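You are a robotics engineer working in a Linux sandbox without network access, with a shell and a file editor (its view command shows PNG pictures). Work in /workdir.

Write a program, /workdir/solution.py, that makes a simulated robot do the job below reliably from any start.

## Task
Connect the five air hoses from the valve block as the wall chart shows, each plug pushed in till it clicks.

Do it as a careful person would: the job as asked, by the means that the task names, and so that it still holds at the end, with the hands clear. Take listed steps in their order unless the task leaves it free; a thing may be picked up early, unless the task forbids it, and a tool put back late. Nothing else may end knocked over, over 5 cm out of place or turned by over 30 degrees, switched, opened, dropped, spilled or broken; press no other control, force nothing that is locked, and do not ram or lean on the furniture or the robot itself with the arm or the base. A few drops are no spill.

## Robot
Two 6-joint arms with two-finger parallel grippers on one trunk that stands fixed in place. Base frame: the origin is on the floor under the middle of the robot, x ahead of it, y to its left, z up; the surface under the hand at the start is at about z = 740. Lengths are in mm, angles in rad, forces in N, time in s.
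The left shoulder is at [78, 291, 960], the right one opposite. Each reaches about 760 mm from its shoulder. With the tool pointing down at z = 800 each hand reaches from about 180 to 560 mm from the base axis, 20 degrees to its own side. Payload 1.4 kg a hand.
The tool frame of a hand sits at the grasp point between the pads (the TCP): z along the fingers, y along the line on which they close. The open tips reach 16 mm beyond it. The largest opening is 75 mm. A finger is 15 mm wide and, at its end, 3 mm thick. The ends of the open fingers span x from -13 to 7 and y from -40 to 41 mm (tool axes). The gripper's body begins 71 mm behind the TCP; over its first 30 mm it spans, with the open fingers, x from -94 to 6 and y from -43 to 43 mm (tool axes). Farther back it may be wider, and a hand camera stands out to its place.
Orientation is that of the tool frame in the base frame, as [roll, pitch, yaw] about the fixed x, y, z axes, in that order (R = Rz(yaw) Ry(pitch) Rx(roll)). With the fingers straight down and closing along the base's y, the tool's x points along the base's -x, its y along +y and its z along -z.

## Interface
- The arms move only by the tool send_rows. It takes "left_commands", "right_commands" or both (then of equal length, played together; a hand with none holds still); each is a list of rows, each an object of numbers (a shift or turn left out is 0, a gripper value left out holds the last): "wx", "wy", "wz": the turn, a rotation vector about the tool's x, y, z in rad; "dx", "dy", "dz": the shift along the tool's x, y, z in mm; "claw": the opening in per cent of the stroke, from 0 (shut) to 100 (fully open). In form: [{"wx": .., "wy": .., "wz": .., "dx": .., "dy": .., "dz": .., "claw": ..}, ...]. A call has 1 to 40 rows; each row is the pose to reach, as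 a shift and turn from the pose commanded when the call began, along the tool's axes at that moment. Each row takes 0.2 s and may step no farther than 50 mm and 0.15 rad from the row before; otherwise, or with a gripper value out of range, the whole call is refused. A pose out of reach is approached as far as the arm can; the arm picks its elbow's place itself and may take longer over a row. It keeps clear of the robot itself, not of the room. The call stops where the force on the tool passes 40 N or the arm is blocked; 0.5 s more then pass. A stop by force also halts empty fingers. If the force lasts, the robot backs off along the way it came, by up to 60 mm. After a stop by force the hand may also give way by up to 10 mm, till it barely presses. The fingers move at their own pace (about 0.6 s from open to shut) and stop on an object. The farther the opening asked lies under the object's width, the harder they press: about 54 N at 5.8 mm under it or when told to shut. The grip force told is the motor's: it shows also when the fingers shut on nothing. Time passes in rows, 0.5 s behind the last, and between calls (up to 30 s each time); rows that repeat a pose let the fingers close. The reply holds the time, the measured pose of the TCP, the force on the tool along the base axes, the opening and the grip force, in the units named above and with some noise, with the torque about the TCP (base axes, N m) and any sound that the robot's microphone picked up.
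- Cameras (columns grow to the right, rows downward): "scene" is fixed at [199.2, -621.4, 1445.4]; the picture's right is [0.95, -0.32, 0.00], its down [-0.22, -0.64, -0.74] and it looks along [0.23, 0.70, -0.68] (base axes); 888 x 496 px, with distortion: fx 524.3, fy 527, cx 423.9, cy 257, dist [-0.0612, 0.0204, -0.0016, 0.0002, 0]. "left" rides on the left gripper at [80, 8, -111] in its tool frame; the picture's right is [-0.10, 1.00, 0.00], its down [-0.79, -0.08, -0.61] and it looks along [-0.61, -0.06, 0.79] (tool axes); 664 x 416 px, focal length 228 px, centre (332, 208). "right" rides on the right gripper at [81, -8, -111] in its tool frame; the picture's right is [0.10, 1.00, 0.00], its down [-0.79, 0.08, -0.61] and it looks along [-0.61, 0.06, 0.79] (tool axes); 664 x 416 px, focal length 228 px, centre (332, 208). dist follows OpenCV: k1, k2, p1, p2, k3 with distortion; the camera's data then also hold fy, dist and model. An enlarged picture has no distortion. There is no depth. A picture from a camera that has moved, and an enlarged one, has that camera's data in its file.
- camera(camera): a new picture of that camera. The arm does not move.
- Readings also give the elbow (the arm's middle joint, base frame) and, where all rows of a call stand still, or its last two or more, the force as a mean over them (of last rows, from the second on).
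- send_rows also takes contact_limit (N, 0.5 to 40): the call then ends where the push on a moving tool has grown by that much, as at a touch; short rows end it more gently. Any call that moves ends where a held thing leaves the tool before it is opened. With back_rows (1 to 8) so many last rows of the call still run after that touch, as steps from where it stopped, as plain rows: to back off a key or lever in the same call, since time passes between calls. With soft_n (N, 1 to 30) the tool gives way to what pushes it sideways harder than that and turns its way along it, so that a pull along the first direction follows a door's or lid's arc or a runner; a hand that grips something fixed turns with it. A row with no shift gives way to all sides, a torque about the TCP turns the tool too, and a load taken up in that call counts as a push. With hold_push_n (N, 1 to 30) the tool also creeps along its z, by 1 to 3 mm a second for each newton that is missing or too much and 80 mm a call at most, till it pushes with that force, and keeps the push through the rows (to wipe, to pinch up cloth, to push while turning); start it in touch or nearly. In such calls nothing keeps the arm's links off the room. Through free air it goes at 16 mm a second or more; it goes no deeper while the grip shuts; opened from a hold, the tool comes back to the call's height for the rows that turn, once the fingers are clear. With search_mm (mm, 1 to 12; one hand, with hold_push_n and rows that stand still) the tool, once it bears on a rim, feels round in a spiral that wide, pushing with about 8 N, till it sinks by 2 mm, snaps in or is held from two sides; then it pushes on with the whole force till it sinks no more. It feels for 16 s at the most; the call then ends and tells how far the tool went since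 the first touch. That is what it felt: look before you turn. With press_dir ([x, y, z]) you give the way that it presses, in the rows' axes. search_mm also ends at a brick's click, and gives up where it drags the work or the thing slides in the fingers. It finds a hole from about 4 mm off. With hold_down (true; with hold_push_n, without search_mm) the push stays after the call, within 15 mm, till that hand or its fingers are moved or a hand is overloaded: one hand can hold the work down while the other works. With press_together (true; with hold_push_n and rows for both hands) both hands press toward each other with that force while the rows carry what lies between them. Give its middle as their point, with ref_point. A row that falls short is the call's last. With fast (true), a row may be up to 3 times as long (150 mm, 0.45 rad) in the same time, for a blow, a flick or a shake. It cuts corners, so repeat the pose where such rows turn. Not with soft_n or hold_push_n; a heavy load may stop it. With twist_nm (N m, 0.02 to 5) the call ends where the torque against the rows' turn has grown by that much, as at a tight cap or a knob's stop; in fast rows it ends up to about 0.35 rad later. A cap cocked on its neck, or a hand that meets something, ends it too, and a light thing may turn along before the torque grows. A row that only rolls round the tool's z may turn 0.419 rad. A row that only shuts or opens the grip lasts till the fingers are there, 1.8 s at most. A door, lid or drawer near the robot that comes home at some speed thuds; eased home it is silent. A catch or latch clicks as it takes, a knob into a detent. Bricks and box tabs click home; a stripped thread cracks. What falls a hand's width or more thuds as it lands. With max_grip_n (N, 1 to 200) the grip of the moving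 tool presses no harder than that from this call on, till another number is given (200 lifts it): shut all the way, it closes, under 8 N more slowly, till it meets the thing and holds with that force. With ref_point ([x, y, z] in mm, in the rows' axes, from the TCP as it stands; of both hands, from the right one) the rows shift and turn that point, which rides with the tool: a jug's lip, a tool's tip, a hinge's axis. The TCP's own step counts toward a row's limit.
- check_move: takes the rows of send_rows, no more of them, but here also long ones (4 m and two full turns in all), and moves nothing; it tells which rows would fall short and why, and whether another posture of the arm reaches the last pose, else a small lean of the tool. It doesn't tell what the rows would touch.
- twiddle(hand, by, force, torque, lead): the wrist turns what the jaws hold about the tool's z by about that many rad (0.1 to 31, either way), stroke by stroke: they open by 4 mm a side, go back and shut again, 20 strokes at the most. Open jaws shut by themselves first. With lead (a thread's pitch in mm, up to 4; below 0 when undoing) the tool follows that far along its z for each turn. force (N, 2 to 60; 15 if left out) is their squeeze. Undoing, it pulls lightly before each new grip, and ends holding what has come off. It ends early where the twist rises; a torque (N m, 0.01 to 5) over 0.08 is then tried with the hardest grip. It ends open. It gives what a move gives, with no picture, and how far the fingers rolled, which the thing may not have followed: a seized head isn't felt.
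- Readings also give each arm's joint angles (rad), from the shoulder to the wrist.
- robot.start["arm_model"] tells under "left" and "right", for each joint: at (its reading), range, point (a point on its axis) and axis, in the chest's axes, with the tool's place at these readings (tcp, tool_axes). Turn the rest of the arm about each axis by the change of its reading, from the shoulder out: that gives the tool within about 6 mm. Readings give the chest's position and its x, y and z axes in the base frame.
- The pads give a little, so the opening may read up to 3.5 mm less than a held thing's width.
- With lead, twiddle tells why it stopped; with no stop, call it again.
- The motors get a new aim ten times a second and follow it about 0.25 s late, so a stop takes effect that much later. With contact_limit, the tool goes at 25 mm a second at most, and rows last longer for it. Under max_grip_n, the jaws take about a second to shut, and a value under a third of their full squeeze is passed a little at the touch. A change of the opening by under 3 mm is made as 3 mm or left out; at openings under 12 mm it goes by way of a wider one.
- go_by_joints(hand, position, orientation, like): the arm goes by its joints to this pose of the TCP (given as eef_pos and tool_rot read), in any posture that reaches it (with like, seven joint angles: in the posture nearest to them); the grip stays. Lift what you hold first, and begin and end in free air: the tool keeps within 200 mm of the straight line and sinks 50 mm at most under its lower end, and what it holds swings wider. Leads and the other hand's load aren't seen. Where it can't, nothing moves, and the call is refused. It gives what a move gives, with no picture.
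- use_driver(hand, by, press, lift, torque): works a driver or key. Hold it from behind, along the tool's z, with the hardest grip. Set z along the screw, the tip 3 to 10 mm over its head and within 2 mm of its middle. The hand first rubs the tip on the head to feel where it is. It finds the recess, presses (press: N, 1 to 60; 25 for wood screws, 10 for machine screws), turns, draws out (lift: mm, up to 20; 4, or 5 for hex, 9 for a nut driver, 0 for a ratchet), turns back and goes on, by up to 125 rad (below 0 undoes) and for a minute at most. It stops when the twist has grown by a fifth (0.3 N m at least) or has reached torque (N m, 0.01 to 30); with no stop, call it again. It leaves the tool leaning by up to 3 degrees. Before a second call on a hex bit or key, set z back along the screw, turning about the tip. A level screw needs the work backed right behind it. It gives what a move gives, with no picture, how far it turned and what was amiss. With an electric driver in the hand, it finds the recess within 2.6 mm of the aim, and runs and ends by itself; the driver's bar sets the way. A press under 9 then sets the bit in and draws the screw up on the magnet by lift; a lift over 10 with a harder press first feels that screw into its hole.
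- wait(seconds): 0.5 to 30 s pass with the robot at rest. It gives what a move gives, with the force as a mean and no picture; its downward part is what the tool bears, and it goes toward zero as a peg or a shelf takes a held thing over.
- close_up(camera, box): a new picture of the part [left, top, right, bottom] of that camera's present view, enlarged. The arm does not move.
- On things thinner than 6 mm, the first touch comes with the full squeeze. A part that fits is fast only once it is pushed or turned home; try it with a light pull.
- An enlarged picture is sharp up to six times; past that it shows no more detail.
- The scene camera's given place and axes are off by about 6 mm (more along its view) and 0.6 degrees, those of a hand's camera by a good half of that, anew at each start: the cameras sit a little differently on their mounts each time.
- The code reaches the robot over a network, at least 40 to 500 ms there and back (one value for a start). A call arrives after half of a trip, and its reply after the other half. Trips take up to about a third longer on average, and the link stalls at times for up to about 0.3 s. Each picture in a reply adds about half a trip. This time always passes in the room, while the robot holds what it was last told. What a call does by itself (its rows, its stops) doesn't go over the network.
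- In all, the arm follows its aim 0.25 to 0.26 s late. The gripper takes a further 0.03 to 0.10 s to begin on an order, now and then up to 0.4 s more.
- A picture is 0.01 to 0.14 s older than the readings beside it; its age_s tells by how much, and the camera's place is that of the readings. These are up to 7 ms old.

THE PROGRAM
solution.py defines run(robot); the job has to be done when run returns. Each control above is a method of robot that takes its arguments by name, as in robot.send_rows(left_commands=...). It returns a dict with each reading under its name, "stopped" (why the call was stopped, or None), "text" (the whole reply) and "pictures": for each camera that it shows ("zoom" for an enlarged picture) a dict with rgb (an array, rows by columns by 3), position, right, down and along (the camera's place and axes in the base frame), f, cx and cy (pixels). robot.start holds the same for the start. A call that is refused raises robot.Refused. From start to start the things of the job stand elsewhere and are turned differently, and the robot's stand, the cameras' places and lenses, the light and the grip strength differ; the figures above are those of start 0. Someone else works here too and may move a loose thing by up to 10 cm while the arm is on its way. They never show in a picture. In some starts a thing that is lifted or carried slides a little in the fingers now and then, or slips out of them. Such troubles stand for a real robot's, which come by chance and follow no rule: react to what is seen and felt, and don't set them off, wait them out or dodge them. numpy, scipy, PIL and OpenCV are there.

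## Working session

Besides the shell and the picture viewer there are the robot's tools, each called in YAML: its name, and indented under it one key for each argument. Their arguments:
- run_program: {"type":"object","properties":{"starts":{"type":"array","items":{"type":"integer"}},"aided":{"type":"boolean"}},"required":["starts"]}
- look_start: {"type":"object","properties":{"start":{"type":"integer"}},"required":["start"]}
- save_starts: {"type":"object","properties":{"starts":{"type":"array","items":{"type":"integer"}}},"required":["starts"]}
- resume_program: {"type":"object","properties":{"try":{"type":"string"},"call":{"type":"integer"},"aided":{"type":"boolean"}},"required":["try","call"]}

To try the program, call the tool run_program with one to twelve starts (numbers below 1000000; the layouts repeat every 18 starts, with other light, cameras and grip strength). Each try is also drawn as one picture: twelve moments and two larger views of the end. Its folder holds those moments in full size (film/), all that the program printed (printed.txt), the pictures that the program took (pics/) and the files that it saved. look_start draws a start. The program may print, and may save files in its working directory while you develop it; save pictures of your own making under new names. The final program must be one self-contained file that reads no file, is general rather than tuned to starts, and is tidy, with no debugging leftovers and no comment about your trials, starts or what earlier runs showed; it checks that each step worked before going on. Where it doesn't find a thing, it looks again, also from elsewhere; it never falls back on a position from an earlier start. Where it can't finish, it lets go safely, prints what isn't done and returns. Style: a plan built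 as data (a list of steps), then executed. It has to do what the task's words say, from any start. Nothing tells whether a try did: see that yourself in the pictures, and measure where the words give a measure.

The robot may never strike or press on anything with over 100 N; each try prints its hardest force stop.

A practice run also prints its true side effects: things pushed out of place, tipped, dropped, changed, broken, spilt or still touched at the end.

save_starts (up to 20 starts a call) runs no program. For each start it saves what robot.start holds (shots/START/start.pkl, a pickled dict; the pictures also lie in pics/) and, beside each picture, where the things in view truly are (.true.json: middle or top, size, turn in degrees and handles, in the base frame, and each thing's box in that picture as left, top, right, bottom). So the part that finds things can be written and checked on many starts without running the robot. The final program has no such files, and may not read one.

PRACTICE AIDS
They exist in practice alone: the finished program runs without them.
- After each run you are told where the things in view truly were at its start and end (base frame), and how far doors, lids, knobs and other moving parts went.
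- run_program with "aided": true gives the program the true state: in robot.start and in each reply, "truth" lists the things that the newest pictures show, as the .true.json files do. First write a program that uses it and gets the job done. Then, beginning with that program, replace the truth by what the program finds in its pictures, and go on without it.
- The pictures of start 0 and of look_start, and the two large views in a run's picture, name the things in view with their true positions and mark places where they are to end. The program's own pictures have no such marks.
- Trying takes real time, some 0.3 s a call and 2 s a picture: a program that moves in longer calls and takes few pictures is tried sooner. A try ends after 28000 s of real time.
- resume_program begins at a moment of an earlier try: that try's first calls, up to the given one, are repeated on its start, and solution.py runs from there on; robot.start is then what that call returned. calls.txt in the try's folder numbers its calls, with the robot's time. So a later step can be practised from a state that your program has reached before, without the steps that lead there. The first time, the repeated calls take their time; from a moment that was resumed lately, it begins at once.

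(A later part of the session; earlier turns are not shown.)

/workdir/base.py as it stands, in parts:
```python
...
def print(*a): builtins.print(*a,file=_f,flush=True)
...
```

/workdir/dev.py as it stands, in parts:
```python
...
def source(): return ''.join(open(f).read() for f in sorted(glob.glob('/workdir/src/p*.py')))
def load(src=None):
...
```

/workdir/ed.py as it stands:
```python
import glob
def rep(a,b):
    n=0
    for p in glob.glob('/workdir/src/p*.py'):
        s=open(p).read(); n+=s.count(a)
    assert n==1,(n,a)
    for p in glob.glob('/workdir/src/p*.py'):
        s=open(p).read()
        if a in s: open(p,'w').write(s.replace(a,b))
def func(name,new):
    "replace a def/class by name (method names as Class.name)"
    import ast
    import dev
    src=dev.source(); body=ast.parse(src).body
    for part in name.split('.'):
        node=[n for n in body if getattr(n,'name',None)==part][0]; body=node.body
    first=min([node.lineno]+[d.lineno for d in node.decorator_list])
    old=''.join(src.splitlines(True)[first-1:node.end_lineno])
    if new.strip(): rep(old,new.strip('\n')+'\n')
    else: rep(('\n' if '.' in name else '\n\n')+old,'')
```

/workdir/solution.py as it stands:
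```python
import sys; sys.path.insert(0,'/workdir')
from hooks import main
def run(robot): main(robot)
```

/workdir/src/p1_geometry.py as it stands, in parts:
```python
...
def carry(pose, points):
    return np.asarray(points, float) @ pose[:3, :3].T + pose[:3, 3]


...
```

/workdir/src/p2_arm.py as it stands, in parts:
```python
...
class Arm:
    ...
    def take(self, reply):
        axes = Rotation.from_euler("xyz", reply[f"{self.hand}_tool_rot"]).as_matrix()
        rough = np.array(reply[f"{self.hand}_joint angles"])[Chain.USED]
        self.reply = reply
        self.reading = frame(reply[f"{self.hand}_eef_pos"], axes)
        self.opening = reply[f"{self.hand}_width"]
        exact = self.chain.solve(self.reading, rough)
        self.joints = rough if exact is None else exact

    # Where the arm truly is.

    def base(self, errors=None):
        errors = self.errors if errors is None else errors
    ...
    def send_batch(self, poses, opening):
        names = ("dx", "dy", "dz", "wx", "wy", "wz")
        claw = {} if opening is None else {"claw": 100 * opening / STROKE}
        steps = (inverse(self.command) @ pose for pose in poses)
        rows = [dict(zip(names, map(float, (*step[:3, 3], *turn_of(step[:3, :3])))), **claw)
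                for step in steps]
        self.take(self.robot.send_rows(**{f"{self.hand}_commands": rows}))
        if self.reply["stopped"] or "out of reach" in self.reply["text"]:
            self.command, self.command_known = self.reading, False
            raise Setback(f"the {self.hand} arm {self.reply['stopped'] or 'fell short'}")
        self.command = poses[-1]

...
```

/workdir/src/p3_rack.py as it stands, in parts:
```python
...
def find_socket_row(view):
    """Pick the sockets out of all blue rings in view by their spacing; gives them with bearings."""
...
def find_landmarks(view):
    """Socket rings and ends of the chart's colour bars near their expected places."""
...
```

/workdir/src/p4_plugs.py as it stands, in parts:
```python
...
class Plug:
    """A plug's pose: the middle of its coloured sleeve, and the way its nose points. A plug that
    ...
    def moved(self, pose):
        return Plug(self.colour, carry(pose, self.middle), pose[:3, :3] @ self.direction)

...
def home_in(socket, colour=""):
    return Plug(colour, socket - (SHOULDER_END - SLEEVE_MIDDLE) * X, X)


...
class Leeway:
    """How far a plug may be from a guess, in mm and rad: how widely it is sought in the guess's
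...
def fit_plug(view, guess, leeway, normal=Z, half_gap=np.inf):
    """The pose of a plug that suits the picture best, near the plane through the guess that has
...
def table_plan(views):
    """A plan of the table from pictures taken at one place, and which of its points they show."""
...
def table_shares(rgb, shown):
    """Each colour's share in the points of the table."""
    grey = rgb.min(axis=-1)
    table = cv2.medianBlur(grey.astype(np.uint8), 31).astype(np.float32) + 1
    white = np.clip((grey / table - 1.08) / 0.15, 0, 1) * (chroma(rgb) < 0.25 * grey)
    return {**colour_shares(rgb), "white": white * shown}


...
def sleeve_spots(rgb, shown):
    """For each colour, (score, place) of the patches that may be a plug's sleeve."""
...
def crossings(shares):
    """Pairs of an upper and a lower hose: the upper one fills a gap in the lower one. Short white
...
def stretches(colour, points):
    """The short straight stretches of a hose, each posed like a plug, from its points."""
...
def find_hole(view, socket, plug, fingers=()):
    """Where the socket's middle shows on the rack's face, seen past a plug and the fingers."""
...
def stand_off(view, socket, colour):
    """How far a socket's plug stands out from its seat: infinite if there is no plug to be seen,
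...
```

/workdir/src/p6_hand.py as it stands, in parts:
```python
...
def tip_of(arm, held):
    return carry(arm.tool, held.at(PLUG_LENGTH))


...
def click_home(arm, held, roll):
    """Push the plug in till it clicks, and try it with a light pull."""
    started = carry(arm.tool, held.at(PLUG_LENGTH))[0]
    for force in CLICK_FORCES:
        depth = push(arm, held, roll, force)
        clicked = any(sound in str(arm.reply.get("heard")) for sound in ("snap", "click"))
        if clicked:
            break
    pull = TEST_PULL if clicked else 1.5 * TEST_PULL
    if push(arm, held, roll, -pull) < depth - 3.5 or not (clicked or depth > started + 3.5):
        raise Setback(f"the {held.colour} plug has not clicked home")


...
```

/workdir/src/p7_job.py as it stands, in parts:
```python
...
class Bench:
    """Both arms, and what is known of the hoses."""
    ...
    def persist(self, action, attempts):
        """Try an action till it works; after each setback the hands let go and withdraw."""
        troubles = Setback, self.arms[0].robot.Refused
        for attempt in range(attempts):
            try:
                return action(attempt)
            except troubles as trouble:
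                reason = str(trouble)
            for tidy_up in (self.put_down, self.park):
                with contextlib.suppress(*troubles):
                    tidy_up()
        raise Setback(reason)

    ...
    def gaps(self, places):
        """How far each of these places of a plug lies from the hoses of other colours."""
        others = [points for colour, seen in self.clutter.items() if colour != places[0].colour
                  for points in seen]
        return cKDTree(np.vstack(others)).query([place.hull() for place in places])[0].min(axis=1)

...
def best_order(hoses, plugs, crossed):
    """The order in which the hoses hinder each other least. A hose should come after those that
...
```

run_program:
  starts: [81,80,64,86,57,60,76,87,38,41,43,47]

```text
start 81: the program ran to its end; ended at 1005 s after 717 calls; force stops 0; side effects: none; picture: runs/036_start81/film.png
truly, at the start (base frame, mm): yellow air hose middle [385.0, 190.0, 743.0]; yellow hose plug middle [362.0, 414.0, 747.0], turned -175.0 degrees; yellow hose plug middle [404.0, -35.0, 747.0], turned 5.0 degrees; blue air hose middle [495.0, -14.0, 743.0]; blue hose plug middle [474.0, 210.0, 747.0], turned 160.0 degrees; blue hose plug middle [511.0, -238.0, 747.0], turned 2.0 degrees; green air hose middle [385.0, -3.0, 744.0]; green hose plug middle [327.0, 214.0, 747.0], turned -169.0 degrees; green hose plug middle [436.0, -222.0, 747.0], turned 16.0 degrees; red air hose middle [346.0, 63.0, 743.0]; red hose plug middle [352.0, 287.0, 747.0], turned -179.0 degrees; red hose plug middle [332.0, -162.0, 747.0], turned -3.0 degrees; white air hose middle [441.0, 181.0, 746.0]; white hose plug middle [480.0, 374.0, 747.0], turned -177.0 degrees; white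 hose plug middle [275.0, 116.0, 747.0], turned -105.0 degrees
truly, at the end (base frame, mm): yellow air hose middle [433.0, 69.0, 757.0]; yellow hose plug middle [535.0, 172.0, 782.0], turned -89.0 degrees; yellow hose plug middle [535.0, -50.0, 782.0], turned -90.0 degrees; blue air hose middle [494.0, 256.0, 762.0]; blue hose plug middle [535.0, 400.0, 782.0], turned -89.0 degrees; blue hose plug middle [535.0, 136.0, 782.0], turned 90.0 degrees; green air hose middle [448.0, -52.0, 762.0]; green hose plug middle [535.0, 100.0, 782.0], turned -93.0 degrees; green hose plug middle [535.0, -206.0, 782.0], turned 94.0 degrees; red air hose middle [425.0, 166.0, 761.0]; red hose plug middle [535.0, 270.0, 782.0], turned 90.0 degrees; red hose plug middle [535.0, 64.0, 782.0], turned 89.0 degrees; white air hose middle [461.0, -70.0, 773.0]; white hose plug middle [535.0, 28.0, 782.0], turned 90.0 degrees; white hose plug middle [535.0, -128.0, 782.0], turned -90.0 degrees; scrap tray middle [455.0, -400.0, 751.0], turned -90.0 degrees
All five hoses are connected as the chart shows.

start 80: the program ran to its end; ended at 1091 s after 728 calls; force stops 0; side effects: none; picture: runs/036_start80/film.png
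truly, at the start (base frame, mm): yellow air hose middle [434.0, -44.0, 743.0]; yellow hose plug middle [408.0, 180.0, 747.0], turned -175.0 degrees; yellow hose plug middle [454.0, -268.0, 747.0], turned 4.0 degrees; blue air hose middle [482.0, 116.0, 744.0]; blue hose plug middle [508.0, 338.0, 747.0], turned -11.0 degrees; blue hose plug middle [460.0, -106.0, 747.0], turned 168.0 degrees; green air hose middle [285.0, -1.0, 743.0]; green hose plug middle [300.0, 224.0, 747.0], turned 176.0 degrees; green hose plug middle [266.0, -226.0, 747.0], turned -4.0 degrees; red air hose middle [352.0, 88.0, 743.0]; red hose plug middle [363.0, 313.0, 747.0], turned 177.0 degrees; red hose plug middle [337.0, -137.0, 747.0], turned -3.0 degrees; white air hose middle [459.0, 14.0, 746.0]; white hose plug middle [380.0, 187.0, 750.0], turned 77.0 degrees; white hose plug middle [432.0, -202.0, 747.0], turned 171.0 degrees; copper nozzle middle [425.0, -640.0, 875.0], turned -90.0 degrees
truly, at the end (base frame, mm): yellow air hose middle [463.0, -22.0, 757.0]; yellow hose plug middle [535.0, 122.0, 782.0], turned -89.0 degrees; yellow hose plug middle [535.0, -100.0, 782.0], turned 91.0 degrees; blue air hose middle [446.0, 198.0, 761.0]; blue hose plug middle [535.0, 350.0, 782.0], turned 91.0 degrees; blue hose plug middle [535.0, 86.0, 782.0], turned -98.0 degrees; green air hose middle [446.0, -103.0, 765.0]; green hose plug middle [535.0, 50.0, 782.0], turned 91.0 degrees; green hose plug middle [535.0, -256.0, 782.0], turned 90.0 degrees; red air hose middle [433.0, 101.0, 758.0]; red hose plug middle [535.0, 220.0, 782.0], turned -90.0 degrees; red hose plug middle [535.0, 14.0, 782.0], turned -90.0 degrees; white air hose middle [437.0, -61.0, 759.0]; white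 hose plug middle [535.0, -22.0, 782.0], turned -90.0 degrees; white hose plug middle [536.0, -178.0, 782.0], turned -89.0 degrees; scrap tray middle [455.0, -450.0, 751.0], turned -90.0 degrees
All five hoses are connected as the chart shows.

start 64: the program ran to its end; ended at 1060 s after 721 calls; force stops 0; side effects: none; picture: runs/036_start64/film.png
truly, at the start (base frame, mm): yellow air hose middle [392.0, 118.0, 743.0]; yellow hose plug middle [381.0, 344.0, 747.0], turned -178.0 degrees; yellow hose plug middle [398.0, -107.0, 747.0], turned 2.0 degrees; blue air hose middle [465.0, 83.0, 743.0]; blue hose plug middle [436.0, 306.0, 747.0], turned -174.0 degrees; blue hose plug middle [489.0, -140.0, 747.0], turned 38.0 degrees; green air hose middle [336.0, -77.0, 743.0]; green hose plug middle [306.0, 147.0, 747.0], turned -173.0 degrees; green hose plug middle [362.0, -301.0, 747.0], turned 7.0 degrees; red air hose middle [367.0, -10.0, 743.0]; red hose plug middle [339.0, 214.0, 747.0], turned -173.0 degrees; red hose plug middle [391.0, -234.0, 747.0], turned 7.0 degrees; white air hose middle [477.0, -31.0, 744.0]; white hose plug middle [437.0, 190.0, 747.0], turned -172.0 degrees; white hose plug middle [514.0, -252.0, 747.0], turned 10.0 degrees
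truly, at the end (base frame, mm): yellow air hose middle [432.0, -33.0, 758.0]; yellow hose plug middle [535.0, 72.0, 782.0], turned 92.0 degrees; yellow hose plug middle [535.0, -150.0, 782.0], turned -90.0 degrees; blue air hose middle [457.0, 140.0, 760.0]; blue hose plug middle [535.0, 300.0, 782.0], turned -91.0 degrees; blue hose plug middle [535.0, 36.0, 782.0], turned -89.0 degrees; green air hose middle [447.0, -152.0, 765.0]; green hose plug middle [535.0, 0.0, 782.0], turned 92.0 degrees; green hose plug middle [536.0, -306.0, 782.0], turned 93.0 degrees; red air hose middle [425.0, 66.0, 761.0]; red hose plug middle [535.0, 170.0, 782.0], turned -91.0 degrees; red hose plug middle [535.0, -36.0, 782.0], turned 86.0 degrees; white air hose middle [481.0, -80.0, 766.0]; white hose plug middle [535.0, -72.0, 782.0], turned -91.0 degrees; white hose plug middle [535.0, -227.0, 782.0], turned 88.0 degrees; scrap tray middle [455.0, -500.0, 751.0], turned -90.0 degrees
All five hoses are connected as the chart shows.

start 86: the program ran to its end; ended at 922 s after 669 calls; force stops 0; side effects: none; picture: runs/036_start86/film.png
truly, at the start (base frame, mm): yellow air hose middle [408.0, 179.0, 743.0]; yellow hose plug middle [463.0, 397.0, 747.0], turned 166.0 degrees; yellow hose plug middle [348.0, -38.0, 747.0], turned -15.0 degrees; blue air hose middle [373.0, 133.0, 746.0]; blue hose plug middle [352.0, 355.0, 747.0], turned 1.0 degrees; blue hose plug middle [419.0, -88.0, 747.0], turned -173.0 degrees; green air hose middle [268.0, 140.0, 743.0]; green hose plug middle [304.0, 363.0, 747.0], turned 167.0 degrees; green hose plug middle [231.0, -82.0, 747.0], turned -10.0 degrees; red air hose middle [283.0, 6.0, 743.0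]; red hose plug middle [312.0, 229.0, 747.0], turned 168.0 degrees; red hose plug middle [260.0, -218.0, 747.0], turned -5.0 degrees; white air hose middle [366.0, 41.0, 745.0]; white hose plug middle [242.0, 45.0, 747.0], turned -37.0 degrees; white hose plug middle [369.0, -141.0, 747.0], turned -19.0 degrees; copper nozzle middle [375.0, -640.0, 875.0], turned -90.0 degrees
truly, at the end (base frame, mm): yellow air hose middle [390.0, 36.0, 763.0]; yellow hose plug middle [485.0, 122.0, 782.0], turned 90.0 degrees; yellow hose plug middle [485.0, -100.0, 782.0], turned 90.0 degrees; blue air hose middle [403.0, 185.0, 762.0]; blue hose plug middle [485.0, 350.0, 782.0], turned -89.0 degrees; blue hose plug middle [485.0, 86.0, 782.0], turned -89.0 degrees; green air hose middle [397.0, -103.0, 765.0]; green hose plug middle [485.0, 50.0, 782.0], turned 90.0 degrees; green hose plug middle [485.0, -256.0, 782.0], turned 91.0 degrees; red air hose middle [375.0, 114.0, 762.0]; red hose plug middle [485.0, 220.0, 782.0], turned 89.0 degrees; red hose plug middle [485.0, 14.0, 782.0], turned 90.0 degrees; white air hose middle [435.0, -30.0, 770.0]; white hose plug middle [485.0, -22.0, 782.0], turned 92.0 degrees; white hose plug middle [485.0, -178.0, 782.0], turned 88.0 degrees; scrap tray middle [405.0, -450.0, 751.0], turned -90.0 degrees
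All five hoses are connected as the chart shows.

start 57: the program ran to its end; ended at 1079 s after 655 calls; force stops 0; side effects: none; picture: runs/036_start57/film.png
truly, at the start (base frame, mm): yellow air hose middle [398.0, 48.0, 743.0]; yellow hose plug middle [398.0, 274.0, 747.0], turned 180.0 degrees; yellow hose plug middle [420.0, -176.0, 747.0], turned 13.0 degrees; blue air hose middle [417.0, -39.0, 745.0]; blue hose plug middle [271.0, 89.0, 747.0], turned -107.0 degrees; blue hose plug middle [428.0, -244.0, 747.0], turned -13.0 degrees; green air hose middle [332.0, 135.0, 743.0]; green hose plug middle [327.0, 360.0, 747.0], turned -179.0 degrees; green hose plug middle [332.0, -91.0, 747.0], turned 0.0 degrees; red air hose middle [376.0, -75.0, 743.0]; red hose plug middle [373.0, 151.0, 747.0], turned -180.0 degrees; red hose plug middle [374.0, -301.0, 747.0], turned 0.0 degrees; white air hose middle [450.0, 78.0, 743.0]; white hose plug middle [494.0, 299.0, 747.0], turned 169.0 degrees; white hose plug middle [428.0, -145.0, 747.0], turned 1.0 degrees; copper nozzle middle [425.0, -640.0, 875.0], turned -90.0 degrees
truly, at the end (base frame, mm): yellow air hose middle [428.0, 12.0, 759.0]; yellow hose plug middle [535.0, 122.0, 782.0], turned 93.0 degrees; yellow hose plug middle [535.0, -100.0, 782.0], turned 87.0 degrees; blue air hose middle [509.0, 232.0, 767.0]; blue hose plug middle [535.0, 350.0, 782.0], turned -90.0 degrees; blue hose plug middle [535.0, 86.0, 782.0], turned 89.0 degrees; green air hose middle [446.0, -103.0, 766.0]; green hose plug middle [535.0, 50.0, 782.0], turned 94.0 degrees; green hose plug middle [535.0, -256.0, 782.0], turned -91.0 degrees; red air hose middle [433.0, 102.0,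 762.0]; red hose plug middle [535.0, 220.0, 782.0], turned -90.0 degrees; red hose plug middle [535.0, 14.0, 782.0], turned 90.0 degrees; white air hose middle [463.0, -63.0, 755.0]; white hose plug middle [535.0, -22.0, 782.0], turned 96.0 degrees; white hose plug middle [535.0, -178.0, 782.0], turned -90.0 degrees; scrap tray middle [455.0, -450.0, 751.0], turned -90.0 degrees
All five hoses are connected as the chart shows.

start 60: the program ran to its end; ended at 825 s after 628 calls; force stops 0; side effects: none; picture: runs/036_start60/film.png
truly, at the start (base frame, mm): yellow air hose middle [447.0, -42.0, 743.0]; yellow hose plug middle [464.0, 183.0, 747.0], turned 175.0 degrees; yellow hose plug middle [426.0, -266.0, 747.0], turned -5.0 degrees; blue air hose middle [447.0, 147.0, 743.0]; blue hose plug middle [462.0, 372.0, 747.0], turned 176.0 degrees; blue hose plug middle [428.0, -78.0, 747.0], turned -4.0 degrees; green air hose middle [270.0, 180.0, 743.0]; green hose plug middle [305.0, 403.0, 747.0], turned 170.0 degrees; green hose plug middle [230.0, -42.0, 747.0], turned -10.0 degrees; red air hose middle [284.0, 98.0, 743.0]; red hose plug middle [337.0, 317.0, 747.0], turned 166.0 degrees; red hose plug middle [226.0, -120.0, 747.0], turned -14.0 degrees; white air hose middle [348.0, 29.0, 743.0]; white hose plug middle [361.0, 254.0, 747.0], turned 176.0 degrees; white hose plug middle [330.0, -196.0, 747.0], turned -4.0 degrees
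truly, at the end (base frame, mm): yellow air hose middle [380.0, 0.0, 759.0]; yellow hose plug middle [485.0, 122.0, 782.0], turned 90.0 degrees; yellow hose plug middle [485.0, -100.0, 782.0], turned -87.0 degrees; blue air hose middle [404.0, 187.0, 768.0]; blue hose plug middle [485.0, 350.0, 782.0], turned 91.0 degrees; blue hose plug middle [485.0, 86.0, 782.0], turned 89.0 degrees; green air hose middle [396.0, -103.0, 768.0]; green hose plug middle [485.0, 50.0, 782.0], turned 92.0 degrees; green hose plug middle [485.0, -256.0, 782.0], turned 91.0 degrees; red air hose middle [375.0, 115.0, 761.0]; red hose plug middle [485.0, 220.0, 782.0], turned 90.0 degrees; red hose plug middle [485.0, 14.0, 782.0], turned 89.0 degrees; white air hose middle [419.0, -36.0, 770.0]; white hose plug middle [485.0, -22.0, 782.0], turned 90.0 degrees; white hose plug middle [485.0, -178.0, 782.0], turned -90.0 degrees; scrap tray middle [405.0, -450.0, 751.0], turned -90.0 degrees
All five hoses are connected as the chart shows.

start 76: the program ran to its end; ended at 853 s after 644 calls; force stops 0; side effects: none; picture: runs/036_start76/film.png
truly, at the start (base frame, mm): yellow air hose middle [330.0, -21.0, 743.0]; yellow hose plug middle [300.0, 203.0, 747.0], turned -173.0 degrees; yellow hose plug middle [356.0, -245.0, 747.0], turned 7.0 degrees; blue air hose middle [404.0, -75.0, 745.0]; blue hose plug middle [343.0, 142.0, 747.0], turned -166.0 degrees; blue hose plug middle [458.0, -294.0, 747.0], turned 15.0 degrees; green air hose middle [243.0, -144.0, 743.0]; green hose plug middle [242.0, 81.0, 747.0], turned 180.0 degrees; green hose plug middle [240.0, -369.0, 747.0], turned 0.0 degrees; red air hose middle [348.0, -11.0, 744.0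]; red hose plug middle [400.0, 208.0, 747.0], turned 169.0 degrees; red hose plug middle [293.0, -230.0, 747.0], turned -11.0 degrees; white air hose middle [437.0, -8.0, 743.0]; white hose plug middle [460.0, 216.0, 747.0], turned 173.0 degrees; white hose plug middle [404.0, -232.0, 747.0], turned -7.0 degrees; scrap tray middle [405.0, -600.0, 751.0], turned -90.0 degrees
truly, at the end (base frame, mm): yellow air hose middle [384.0, -128.0, 762.0]; yellow hose plug middle [485.0, -28.0, 782.0], turned 88.0 degrees; yellow hose plug middle [485.0, -250.0, 782.0], turned -90.0 degrees; blue air hose middle [422.0, 33.0, 766.0]; blue hose plug middle [485.0, 200.0, 782.0], turned -89.0 degrees; blue hose plug middle [485.0, -64.0, 782.0], turned 90.0 degrees; green air hose middle [397.0, -253.0, 764.0]; green hose plug middle [485.0, -100.0, 782.0], turned 91.0 degrees; green hose plug middle [485.0, -406.0, 782.0], turned 88.0 degrees; red air hose middle [375.0, -35.0, 760.0]; red hose plug middle [485.0, 70.0, 782.0], turned 93.0 degrees; red hose plug middle [485.0, -136.0, 782.0], turned 89.0 degrees; white air hose middle [422.0, -189.0, 763.0]; white hose plug middle [485.0, -172.0, 782.0], turned -91.0 degrees; white hose plug middle [485.0, -328.0, 782.0], turned 90.0 degrees; scrap tray middle [405.0, -600.0, 751.0], turned -90.0 degrees
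All five hoses are connected as the chart shows.

start 87: the program ran to its end; ended at 1015 s after 709 calls; force stops 0; side effects: none; picture: runs/036_start87/film.png
truly, at the start (base frame, mm): yellow air hose middle [392.0, -23.0, 743.0]; yellow hose plug middle [399.0, 202.0, 747.0], turned 178.0 degrees; yellow hose plug middle [379.0, -248.0, 747.0], turned -3.0 degrees; blue air hose middle [462.0, 106.0, 744.0]; blue hose plug middle [435.0, 330.0, 747.0], turned -176.0 degrees; blue hose plug middle [485.0, -118.0, 747.0], turned 13.0 degrees; green air hose middle [304.0, 142.0, 743.0]; green hose plug middle [330.0, 366.0, 747.0], turned 173.0 degrees; green hose plug middle [273.0, -82.0, 747.0], turned -7.0 degrees; red air hose middle [479.0, -91.0, 743.0]; red hose plug middle [508.0, 132.0, 747.0], turned 172.0 degrees; red hose plug middle [445.0, -314.0, 747.0], turned -8.0 degrees; white air hose middle [460.0, 141.0, 743.0]; white hose plug middle [482.0, 365.0, 747.0], turned 175.0 degrees; white hose plug middle [436.0, -82.0, 747.0], turned -6.0 degrees
truly, at the end (base frame, mm): yellow air hose middle [428.0, 10.0, 759.0]; yellow hose plug middle [535.0, 122.0, 782.0], turned 90.0 degrees; yellow hose plug middle [535.0, -100.0, 782.0], turned 89.0 degrees; blue air hose middle [439.0, 202.0, 765.0]; blue hose plug middle [535.0, 349.0, 782.0], turned -87.0 degrees; blue hose plug middle [535.0, 86.0, 782.0], turned 96.0 degrees; green air hose middle [446.0, -104.0, 766.0]; green hose plug middle [535.0, 50.0, 782.0], turned 91.0 degrees; green hose plug middle [535.0, -256.0, 782.0], turned 98.0 degrees; red air hose middle [491.0, 79.0, 757.0]; red hose plug middle [535.0, 220.0, 782.0], turned -90.0 degrees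; red hose plug middle [535.0, 14.0, 782.0], turned 90.0 degrees; white air hose middle [427.0, -99.0, 760.0]; white hose plug middle [535.0, -22.0, 782.0], turned 85.0 degrees; white hose plug middle [535.0, -178.0, 782.0], turned 95.0 degrees; scrap tray middle [455.0, -450.0, 751.0], turned -90.0 degrees
All five hoses are connected as the chart shows.

start 38: the program ran to its end; ended at 796 s after 592 calls; force stops 0; side effects: none; picture: runs/036_start38/film.png
truly, at the start (base frame, mm): yellow air hose middle [310.0, 165.0, 743.0]; yellow hose plug middle [305.0, 390.0, 747.0], turned -179.0 degrees; yellow hose plug middle [310.0, -61.0, 747.0], turned 1.0 degrees; blue air hose middle [355.0, -27.0, 743.0]; blue hose plug middle [402.0, 194.0, 747.0], turned 167.0 degrees; blue hose plug middle [303.0, -246.0, 747.0], turned -13.0 degrees; green air hose middle [222.0, -36.0, 743.0]; green hose plug middle [210.0, 189.0, 747.0], turned -178.0 degrees; green hose plug middle [228.0, -261.0, 747.0], turned 2.0 degrees; red air hose middle [328.0, 177.0, 744.0]; red hose plug middle [382.0, 396.0, 747.0], turned 165.0 degrees; red hose plug middle [267.0, -40.0, 747.0], turned -16.0 degrees; white air hose middle [415.0, 90.0, 743.0]; white hose plug middle [417.0, 316.0, 747.0], turned 179.0 degrees; white hose plug middle [408.0, -135.0, 747.0], turned -1.0 degrees
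truly, at the end (base frame, mm): yellow air hose middle [335.0, 19.0, 760.0]; yellow hose plug middle [435.0, 122.0, 782.0], turned 91.0 degrees; yellow hose plug middle [435.0, -100.0, 782.0], turned -90.0 degrees; blue air hose middle [384.0, 193.0, 762.0]; blue hose plug middle [435.0, 350.0, 782.0], turned -90.0 degrees; blue hose plug middle [435.0, 86.0, 782.0], turned 90.0 degrees; green air hose middle [347.0, -102.0, 763.0]; green hose plug middle [435.0, 50.0, 782.0], turned 91.0 degrees; green hose plug middle [435.0, -256.0, 782.0], turned 91.0 degrees; red air hose middle [329.0, 106.0, 757.0]; red hose plug middle [435.0, 220.0, 782.0], turned 91.0 degrees; red hose plug middle [435.0, 14.0, 782.0], turned 87.0 degrees; white air hose middle [388.0, -54.0, 755.0]; white hose plug middle [435.0, -22.0, 782.0], turned 91.0 degrees; white hose plug middle [435.0, -178.0, 782.0], turned -90.0 degrees; scrap tray middle [355.0, -450.0, 751.0], turned -90.0 degrees
All five hoses are connected as the chart shows.

start 41: the program ran to its end; ended at 760 s after 584 calls; force stops 0; side effects: none; picture: runs/036_start41/film.png
truly, at the start (base frame, mm): yellow air hose middle [346.0, 116.0, 743.0]; yellow hose plug middle [333.0, 341.0, 747.0], turned -177.0 degrees; yellow hose plug middle [354.0, -110.0, 747.0], turned 3.0 degrees; blue air hose middle [422.0, 138.0, 743.0]; blue hose plug middle [409.0, 363.0, 747.0], turned -177.0 degrees; blue hose plug middle [432.0, -87.0, 747.0], turned 3.0 degrees; green air hose middle [292.0, -39.0, 743.0]; green hose plug middle [239.0, 181.0, 747.0], turned -171.0 degrees; green hose plug middle [344.0, -258.0, 747.0], turned 13.0 degrees; red air hose middle [280.0, 8.0, 744.0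]; red hose plug middle [287.0, 233.0, 747.0], turned 178.0 degrees; red hose plug middle [267.0, -217.0, 747.0], turned -3.0 degrees; white air hose middle [396.0, 72.0, 743.0]; white hose plug middle [380.0, 297.0, 747.0], turned -177.0 degrees; white hose plug middle [406.0, -153.0, 747.0], turned 3.0 degrees
truly, at the end (base frame, mm): yellow air hose middle [391.0, 28.0, 759.0]; yellow hose plug middle [485.0, 122.0, 782.0], turned 89.0 degrees; yellow hose plug middle [485.0, -100.0, 782.0], turned -90.0 degrees; blue air hose middle [390.0, 203.0, 761.0]; blue hose plug middle [485.0, 350.0, 782.0], turned 90.0 degrees; blue hose plug middle [485.0, 86.0, 782.0], turned 89.0 degrees; green air hose middle [398.0, -98.0, 762.0]; green hose plug middle [485.0, 50.0, 782.0], turned 91.0 degrees; green hose plug middle [486.0, -256.0, 782.0], turned 91.0 degrees; red air hose middle [375.0, 113.0, 761.0]; red hose plug middle [485.0, 220.0, 782.0], turned 89.0 degrees; red hose plug middle [485.0, 14.0, 782.0], turned 89.0 degrees; white air hose middle [369.0, -94.0, 765.0]; white hose plug middle [485.0, -22.0, 782.0], turned 87.0 degrees; white hose plug middle [485.0, -178.0, 782.0], turned 90.0 degrees; scrap tray middle [405.0, -450.0, 751.0], turned -90.0 degrees
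All five hoses are connected as the chart shows.

start 43: the program ran to its end; ended at 890 s after 642 calls; force stops 0; side effects: none; picture: runs/036_start43/film.png
truly, at the start (base frame, mm): yellow air hose middle [279.0, 140.0, 743.0]; yellow hose plug middle [269.0, 365.0, 747.0], turned -178.0 degrees; yellow hose plug middle [284.0, -86.0, 747.0], turned 2.0 degrees; blue air hose middle [376.0, 138.0, 743.0]; blue hose plug middle [338.0, 360.0, 747.0], turned -171.0 degrees; blue hose plug middle [410.0, -85.0, 747.0], turned 9.0 degrees; green air hose middle [210.0, -40.0, 743.0]; green hose plug middle [186.0, 182.0, 747.0], turned -177.0 degrees; green hose plug middle [230.0, -264.0, 747.0], turned 5.0 degrees; red air hose middle [213.0, 90.0, 744.0]; red hose plug middle [191.0, 310.0, 747.0], turned 6.0 degrees; red hose plug middle [235.0, -129.0, 747.0], turned 174.0 degrees; white air hose middle [346.0, 9.0, 743.0]; white hose plug middle [312.0, 232.0, 747.0], turned -172.0 degrees; white hose plug middle [376.0, -214.0, 747.0], turned 8.0 degrees
truly, at the end (base frame, mm): yellow air hose middle [330.0, 11.0, 758.0]; yellow hose plug middle [435.0, 122.0, 782.0], turned 90.0 degrees; yellow hose plug middle [435.0, -100.0, 782.0], turned -89.0 degrees; blue air hose middle [358.0, 189.0, 759.0]; blue hose plug middle [435.0, 350.0, 782.0], turned 91.0 degrees; blue hose plug middle [435.0, 86.0, 782.0], turned 89.0 degrees; green air hose middle [346.0, -102.0, 767.0]; green hose plug middle [435.0, 50.0, 782.0], turned 91.0 degrees; green hose plug middle [435.0, -256.0, 782.0], turned 91.0 degrees; red air hose middle [325.0, 118.0, 761.0]; red hose plug middle [435.0, 220.0, 782.0], turned -87.0 degrees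; red hose plug middle [435.0, 14.0, 782.0], turned 89.0 degrees; white air hose middle [379.0, -37.0, 762.0]; white hose plug middle [435.0, -22.0, 782.0], turned 91.0 degrees; white hose plug middle [435.0, -178.0, 782.0], turned -90.0 degrees; scrap tray middle [355.0, -450.0, 751.0], turned -90.0 degrees
truly, parts that move: brown mailer right inner wall turns from 90 (shut) to 0 (open) degrees: 0 at the start, 0 to 0 on the way, 0 at the end
All five hoses are connected as the chart shows.

start 47: the program ran to its end; ended at 1040 s after 731 calls; force stops 0; side effects: none; picture: runs/036_start47/film.png
truly, at the start (base frame, mm): yellow air hose middle [345.0, -42.0, 743.0]; yellow hose plug middle [343.0, 184.0, 747.0], turned -180.0 degrees; yellow hose plug middle [343.0, -267.0, 747.0], turned 0.0 degrees; blue air hose middle [439.0, -62.0, 743.0]; blue hose plug middle [421.0, 162.0, 747.0], turned 177.0 degrees; blue hose plug middle [455.0, -287.0, 747.0], turned 4.0 degrees; green air hose middle [223.0, 2.0, 743.0]; green hose plug middle [220.0, 227.0, 747.0], turned -180.0 degrees; green hose plug middle [220.0, -224.0, 747.0], turned 0.0 degrees; red air hose middle [441.0, 83.0, 743.0]; red hose plug middle [414.0, 307.0, 747.0], turned -173.0 degrees; red hose plug middle [464.0, -142.0, 747.0], turned 6.0 degrees; white air hose middle [393.0, -56.0, 743.0]; white hose plug middle [387.0, 169.0, 747.0], turned -179.0 degrees; white hose plug middle [395.0, -282.0, 747.0], turned 1.0 degrees
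truly, at the end (base frame, mm): yellow air hose middle [378.0, -86.0, 761.0]; yellow hose plug middle [485.0, 22.0, 782.0], turned 91.0 degrees; yellow hose plug middle [486.0, -200.0, 782.0], turned 90.0 degrees; blue air hose middle [425.0, 96.0, 763.0]; blue hose plug middle [485.0, 250.0, 782.0], turned -90.0 degrees; blue hose plug middle [485.0, -14.0, 782.0], turned 87.0 degrees; green air hose middle [395.0, -203.0, 769.0]; green hose plug middle [485.0, -50.0, 782.0], turned 93.0 degrees; green hose plug middle [486.0, -356.0, 782.0], turned 90.0 degrees; red air hose middle [380.0, 27.0, 760.0]; red hose plug middle [485.0, 120.0, 782.0], turned 90.0 degrees; red hose plug middle [485.0, -86.0, 782.0], turned 91.0 degrees; white air hose middle [370.0, -200.0, 759.0]; white hose plug middle [485.0, -122.0, 782.0], turned 92.0 degrees; white hose plug middle [486.0, -278.0, 782.0], turned 90.0 degrees; scrap tray middle [405.0, -550.0, 751.0], turned -90.0 degrees
All five hoses are connected as the chart shows.
```

```bash
cd /workdir && for d in runs/036_start*; do echo "== $d"; grep -E "! (connect|make_room|check|put_down|park)|RESEAT|TUG|STOPPED|thud|out of reach" $d/log.txt | sed -E 's/  */ /g; s/Setback //; s/^\[([0-9]+) [0-9]+\]/\1/' | cut -c1-120; done; grep -l thud runs/0[23]*/log.txt
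```

```text
== runs/036_start38
295 reply send_rows ['heard: snap', 'stopped in row 9 (left hand): the arm was blocked; the commanded pose is now the me
== runs/036_start41
== runs/036_start43
443 reply send_rows ['heard: snap', 'stopped in row 10 (left hand): the arm was blocked; the commanded pose is now the m
== runs/036_start47
295 ! connect the red plug cannot be pushed as it lies in the fingers 
662 RESEAT green 9
695 RESEAT yellow 7
== runs/036_start57
== runs/036_start60
330 reply send_rows ['heard: snap', 'stopped in row 10 (left hand): the arm was blocked; the commanded pose is now the m
561 ! connect the green plug lies askew in the fingers 
== runs/036_start64
185 ! connect the blue plug does not go into its socket 
239 ! connect the blue plug cannot be pushed as it lies in the fingers 
== runs/036_start76
== runs/036_start80
162 ! connect the blue plug is no longer where it was 
171 ! connect the blue plug is no longer where it was 
234 ! connect the blue plug does not go into its socket 
692 RESEAT white 8
== runs/036_start81
680 RESEAT blue 3
== runs/036_start86
== runs/036_start87
486 ! connect the yellow plug has to be taken another way 
runs/035_start63/log.txt
```

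```bash
cd /workdir && cat src/p3_rack.py; ls runs/036_start47 runs/031_start0; head -c 600 runs/031_start0/calls.txt
```

```text
# ---------------------------------------------------------------- seeing the rack and the chart

def blueness(rgb):
    return rgb[..., 2] - rgb[..., 0]


def chroma(rgb):
    return rgb.max(axis=-1) - rgb.min(axis=-1)


def blurred(image, sigma):
    return cv2.GaussianBlur(np.asarray(image, np.float32), (0, 0), sigma)


def peaks(scores, least, spacing):
    """Local maxima as (score, column, row), the best first, to a fraction of a cell."""
    tops = (scores >= cv2.dilate(scores, np.ones((spacing, spacing)))) & (scores > least)
    found = []
    for row, column in np.argwhere(tops[1:-1, 1:-1]) + 1:
        lines = scores[row, column - 1:column + 2], scores[row - 1:row + 2, column]
        right, down = ((c - a) / (2 * (2 * b - a - c) + 1e-9) for a, b, c in lines)
        found.append((scores[row, column], column + right, row + down))
    return sorted(found, reverse=True)


def ring_shape(points):
    radius = np.linalg.norm(points, axis=-1)
    return np.clip(np.minimum(radius - RING_INNER, RING_OUTER - radius) + 0.5, 0, 1)


def bar_end_shape(points, side):
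    inside = np.minimum(-side * points[..., 1], BAR_HEIGHT / 2 - np.abs(points[..., 2]))
    return np.clip(inside + 0.5, 0, 1)


def match_upright(view, centre, reach, feature, shape, least, pitch=0.5):
    """Places near centre, in the upright plane through it, where the picture has that shape."""
    half = 13.0
    points = grid(centre, Y, Z, reach[0] + half, reach[1] + half, pitch)
    softness = 0.3 * view.pixel_size(centre, X) / pitch
    template = blurred(shape(grid(0, Y, Z, half, half, pitch)), softness)
    image = feature(view.sample(points))
    scores = cv2.matchTemplate(image, template, cv2.TM_CCOEFF_NORMED)
    contrast = cv2.matchTemplate(image, template, cv2.TM_CCOEFF) / (template.var() * template.size)
    hidden = (~view.shows(points)).astype(np.float32)
    covered = cv2.matchTemplate(hidden, np.ones_like(template), cv2.TM_CCORR)
    corner = points[0, 0] + half * (Y + Z)
    return [corner + pitch * (column * Y + row * Z)
            for _, column, row in peaks(scores, least, int(10 / pitch) + 1)
            if covered[round(row), round(column)] < 1 and contrast[round(row), round(column)] > 12]


def longest_row(rings):
    """The most rings that lie on one nearly level line, from left to right."""
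    rings = np.array(sorted(rings[:14], key=lambda ring: -ring[1]))
    lines = [(last, unit(first - last)) for first, last in itertools.combinations(rings, 2)]
    rows = [rings[np.linalg.norm(np.cross(rings - point, line), axis=1) < 3]
            for point, line in lines if line[1] > 0.95]
    return max(rows, key=len, default=[])


def find_socket_row(view):
    """Pick the sockets out of all blue rings in view by their spacing; gives them with bearings."""
    row = max((longest_row(match_upright(view, SOCKETS[4] + depth * (X - Z / 2), (480, 110),
                                         blueness, ring_shape, 0.5, 1.0))
               for depth in (0, -45, 45, -85, 90)), key=len)
    if len(row) < 7:
        return None
    seen, best, best_score = row[:, 1], [], 0.0
    for picks in itertools.combinations(seen, 3):
        for known in itertools.combinations(SOCKETS[:, 1], 3):
            terms = np.array([[y, 1, -y * pick] for y, pick in zip(known, picks)])
            scale, shift, slant = np.linalg.lstsq(terms, picks, rcond=None)[0]
            if not 0.6 < scale < 1.6 or abs(slant) > 1e-3:
                continue
            expected = (scale * SOCKETS[:, 1] + shift) / (1 + slant * SOCKETS[:, 1])
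            gaps = np.abs(expected[:, None] - seen)
            score = np.clip(1 - (gaps.min(axis=1) / 4) ** 2, 0, 1).sum()
            if score > best_score:
                best, best_score = np.argwhere(gaps < 4), score
    return (SOCKETS[best[:, 0]], view.bearing_of(row[best[:, 1]])) if len(best) >= 7 else None


def find_landmarks(view):
    """Socket rings and ends of the chart's colour bars near their expected places."""
    marks = [(socket, blueness, ring_shape, 0.7) for socket in SOCKETS]
    for row, (end, side) in itertools.product(CHART_ROWS, ((BAR_LEFT, 1), (BAR_RIGHT, -1))):
        marks.append((row + end * Y, chroma, lambda p, side=side: bar_end_shape(p, side), 0.85))
    points, places = [], []
    for point, feature, shape, least in marks:
        if view.shows(point[None, None]).all() and 0 < view.pixel_size(point, X) < 3.2:
            for place in match_upright(view, point, (16, 16), feature, shape, least)[:1]:
                points.append(point)
                places.append(place)
    return (np.array(points), view.bearing_of(places)) if points else None


def find_fingertips(view, tips):
    """Bearings of the two dark fingertips against the table, or None."""
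    grey = blurred(view.rgb.max(axis=-1), 1.0)
    reach = int(view.focal * 0.075)
    pixels = []
    for column, row in view.project(tips).astype(int):
        left, top = max(column - reach, 0), max(row - reach, 0)
        window = grey[top:row + reach, left:column + reach]
        dark = window < (np.median(window) + np.percentile(window[-3:], 10)) / 2
        _, labels = cv2.connectedComponents(dark.astype(np.uint8))
        rows, columns = np.nonzero(labels == np.bincount(labels[-1], minlength=2)[1:].argmax() + 1)
        if len(rows) < 50 or rows.min() == 0:
            return None
        end = columns[rows <= rows.min() + view.focal * 0.008]
        if np.ptp(end) > view.focal * 0.035:
            return None
        pixels.append((left + end.mean(), top + rows.min() - 0.5))
    return view.bearings(pixels)


def sign_image(view, centre, half_width, half_height):
    points = grid(centre, -Y, -Z, half_width, half_height, 0.3)
    if not view.shows(points).all():
        raise Setback("a sign is out of view")
    return view.sample(points).mean(axis=-1)


def chart_entry(view, centre, half_width):
    """The writing in one of the chart's boxes, closely cropped."""
    grey = sign_image(view, centre, half_width, 19.0)
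    ink = (grey < 0.6 * np.percentile(grey, 80)).astype(np.uint8)
    _, blots, sizes, _ = cv2.connectedComponentsWithStats(ink)
    rim = np.r_[0, blots[[0, -1]].ravel(), blots[:, [0, -1]].ravel()]
    _, _, widths, heights, areas = sizes.T
    lettered = ((0.3 * len(grey) < heights) & (heights < 0.68 * len(grey))
                & (areas > np.maximum(300, 0.22 * widths * heights)))
    letters = ~np.isin(blots, rim) & lettered[blots]
    if not letters.any():
        raise Setback("a box of the chart cannot be read")
    writing = cv2.dilate(letters.astype(np.uint8), np.ones((9, 9)))
    left, top, width, height = cv2.boundingRect(writing)
    return grey[top:top + height, left:left + width]


def likeness(entry, label):
    """How well an entry of the chart, at its best size, matches what a socket's label says."""
    sizes = (cv2.resize(entry, None, fx=scale, fy=scale, interpolation=cv2.INTER_AREA)
             for scale in np.geomspace(0.3, 0.8, 50))
    return max((cv2.matchTemplate(label, word, cv2.TM_CCOEFF_NORMED).max() for word in sizes
                if np.all(np.less(word.shape, label.shape))), default=0.0)


def colour_shares(rgb):
    """How well each pixel fits each hue of hose, from 0 to 1."""
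    hue, saturation, value = cv2.split(cv2.cvtColor(rgb, cv2.COLOR_RGB2HSV))
    vivid = np.clip((saturation - 0.3) / 0.2, 0, 1) * np.clip(saturation * value / 12 - 1, 0, 1)
    return {colour: vivid * np.clip((32 - np.abs((hue - usual + 180) % 360 - 180)) / 12, 0, 1)
            for colour, usual in HUES.items()}


def pair_up(scores, least):
    """For each row the column that goes with it; every pair has to be a clear match."""
    rows, columns = linear_sum_assignment(scores, maximize=True)
    if np.array(scores)[rows, columns].min() < least:
        raise Setback("the chart does not clearly match the rack")
    return columns


def read_chart(chart_views, label_views):
    """The chart's rows as (colour, the valve's socket, the port's socket)."""
    valve_view, bar_view, port_view = chart_views
    bars = []
    for row in CHART_ROWS:
        shares = colour_shares(bar_view.sample(grid(row + (BAR_LEFT - 22) * Y, Y, Z, 14, 5, 1)))
        shares = [share.mean() for share in shares.values()]
        bars.append([*shares, 1 - max(shares)])
    columns = [[COLOURS[index] for index in pair_up(bars, 0.5)]]
    for view, y, width, sockets in ((valve_view, CHART_VALVE_Y, 20, VALVES),
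                                    (port_view, CHART_PORT_Y, 60, PORTS)):
        entries = [chart_entry(view, row + y * Y, width) for row in CHART_ROWS]
        labels = [sign_image(label_views[i], SOCKETS[i] + LABEL_RISE * Z, 26, 10) for i in sockets]
        scores = [[likeness(entry, label) for label in labels] for entry in entries]
        columns.append([sockets[i] for i in pair_up(scores, 0.7)])
    return list(zip(*columns))
runs/031_start0:
calls.txt
film
film.png
pics
printed.txt
solution.py

runs/036_start47:
calls.txt
film
film.png
log.txt
pics
printed.txt
rec
solution.py
src.py
1 2.7 s send_rows
2 6.2 s send_rows
3 9.7 s send_rows
4 10.0 s camera
5 12.5 s send_rows
6 12.8 s camera
7 14.9 s send_rows
8 15.2 s camera
9 17.2 s send_rows
10 17.5 s camera
11 20.4 s send_rows
12 20.6 s camera
13 22.9 s send_rows
14 23.4 s camera
15 26.0 s send_rows
16 26.3 s camera
17 29.7 s send_rows
18 30.0 s camera
19 32.7 s send_rows
20 33.1 s camera
21 38.2 s send_rows
22 38.5 s camera
23 42.6 s send_rows
24 42.9 s camera
25 45.4 s send_rows
26 46.5 s send_rows
27 46.8 s close_up
28 48.6 s send_rows
29 49.7 s send_rows
30 50.0 s close_up
31 53.4 s send_rows
32 56.8 s send_rows
33 57.2
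```

```bash
cd /workdir && python - <<'E'
from ed import *
rep('''                reason = str(trouble)
''','''                reason = str(trouble)
                print(f"Setback: {reason}.")
''')
rep('''        if self.reply["stopped"] or "out of reach" in self.reply["text"]:
''','''        if self.heard("thud"):
            print(f"Something fell while the {self.hand} hand moved.")
        if self.reply["stopped"] or "out of reach" in self.reply["text"]:
''')
rep('''        self.joints = rough if exact is None else exact
''','''        self.joints = rough if exact is None else exact

    def heard(self, *sounds):
        return any(sound in str(self.reply.get("heard")) for sound in sounds)
''')
rep('''clicked = any(sound in str(arm.reply.get("heard")) for sound in ("snap", "click"))''','''clicked = arm.heard("snap", "click")''')
rep('''started = carry(arm.tool, held.at(PLUG_LENGTH))[0]''','''started = tip_of(arm, held)[0]''')
from dev import *
S=load()
# edge cases: blank pictures
v=pickle.load(open(sorted(glob.glob('runs/036_start47/rec/*_table.pkl'))[0],'rb'))
for val in (0.,120.,255.):
    v.rgb[:]=val
    plan=S.table_plan([v,v]); sh=S.table_shares(*plan)
    p=S.fit_plug(v,S.Plug('white',np.array([-150.,200,6.65]),S.X),S.Leeway(7.,np.pi))
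    print(val,S.crossings(sh),sum(map(len,S.sleeve_spots(*plan).values())),S.stretches('red',S.TABLE[sh['red']>.3]),p.quality,S.find_socket_row(v),S.find_landmarks(v),S.stand_off(v,S.SOCKETS[0],'blue'),S.find_hole(v,S.SOCKETS[0],S.home_in(S.SOCKETS[0])))
b=S.Bench.__new__(S.Bench); b.clutter={c:[np.zeros((0,3))] for c in S.COLOURS}; print(b.gaps([S.Plug('red',np.zeros(3),S.X)]))
hoses=[S.End(c,p,v) for c,v,p in (('blue',3,0),('white',6,8),('yellow',2,7),('red',5,1),('green',4,9))]
print(len(S.best_order(hoses,{c:[] for c in S.COLOURS},set())))
open('solution.py','w').write(source())
print([ (i+1,len(l)) for i,l in enumerate(source().splitlines()) if len(l)>100])
E
python unused.py; cp -r src old/src_037; wc -l solution.py; grep -nE "open\(|pickle|truth|import sys|print\(" solution.py; grep -niE "start [0-9]|trial|debug|earlier run|TODO" solution.py; python -c "import solution; print('imports')"
```

```text
0.0 set() 0 [] 0.0 None None inf None
120.0 set() 0 [] 0.0 None None inf None
255.0 set() 0 [] 0.0 None None inf None
[inf]
5
[]
unused ['__init__', '__str__', 'run']
undefined set()
1879 solution.py
387:            print(f"Something fell while the {self.hand} hand moved.")
1543:                print(f"Setback: {reason}.")
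1877:        print(f"Not done: {what} ({reason}).")
1879:        print("All five hoses are connected as the chart shows.")
imports
```

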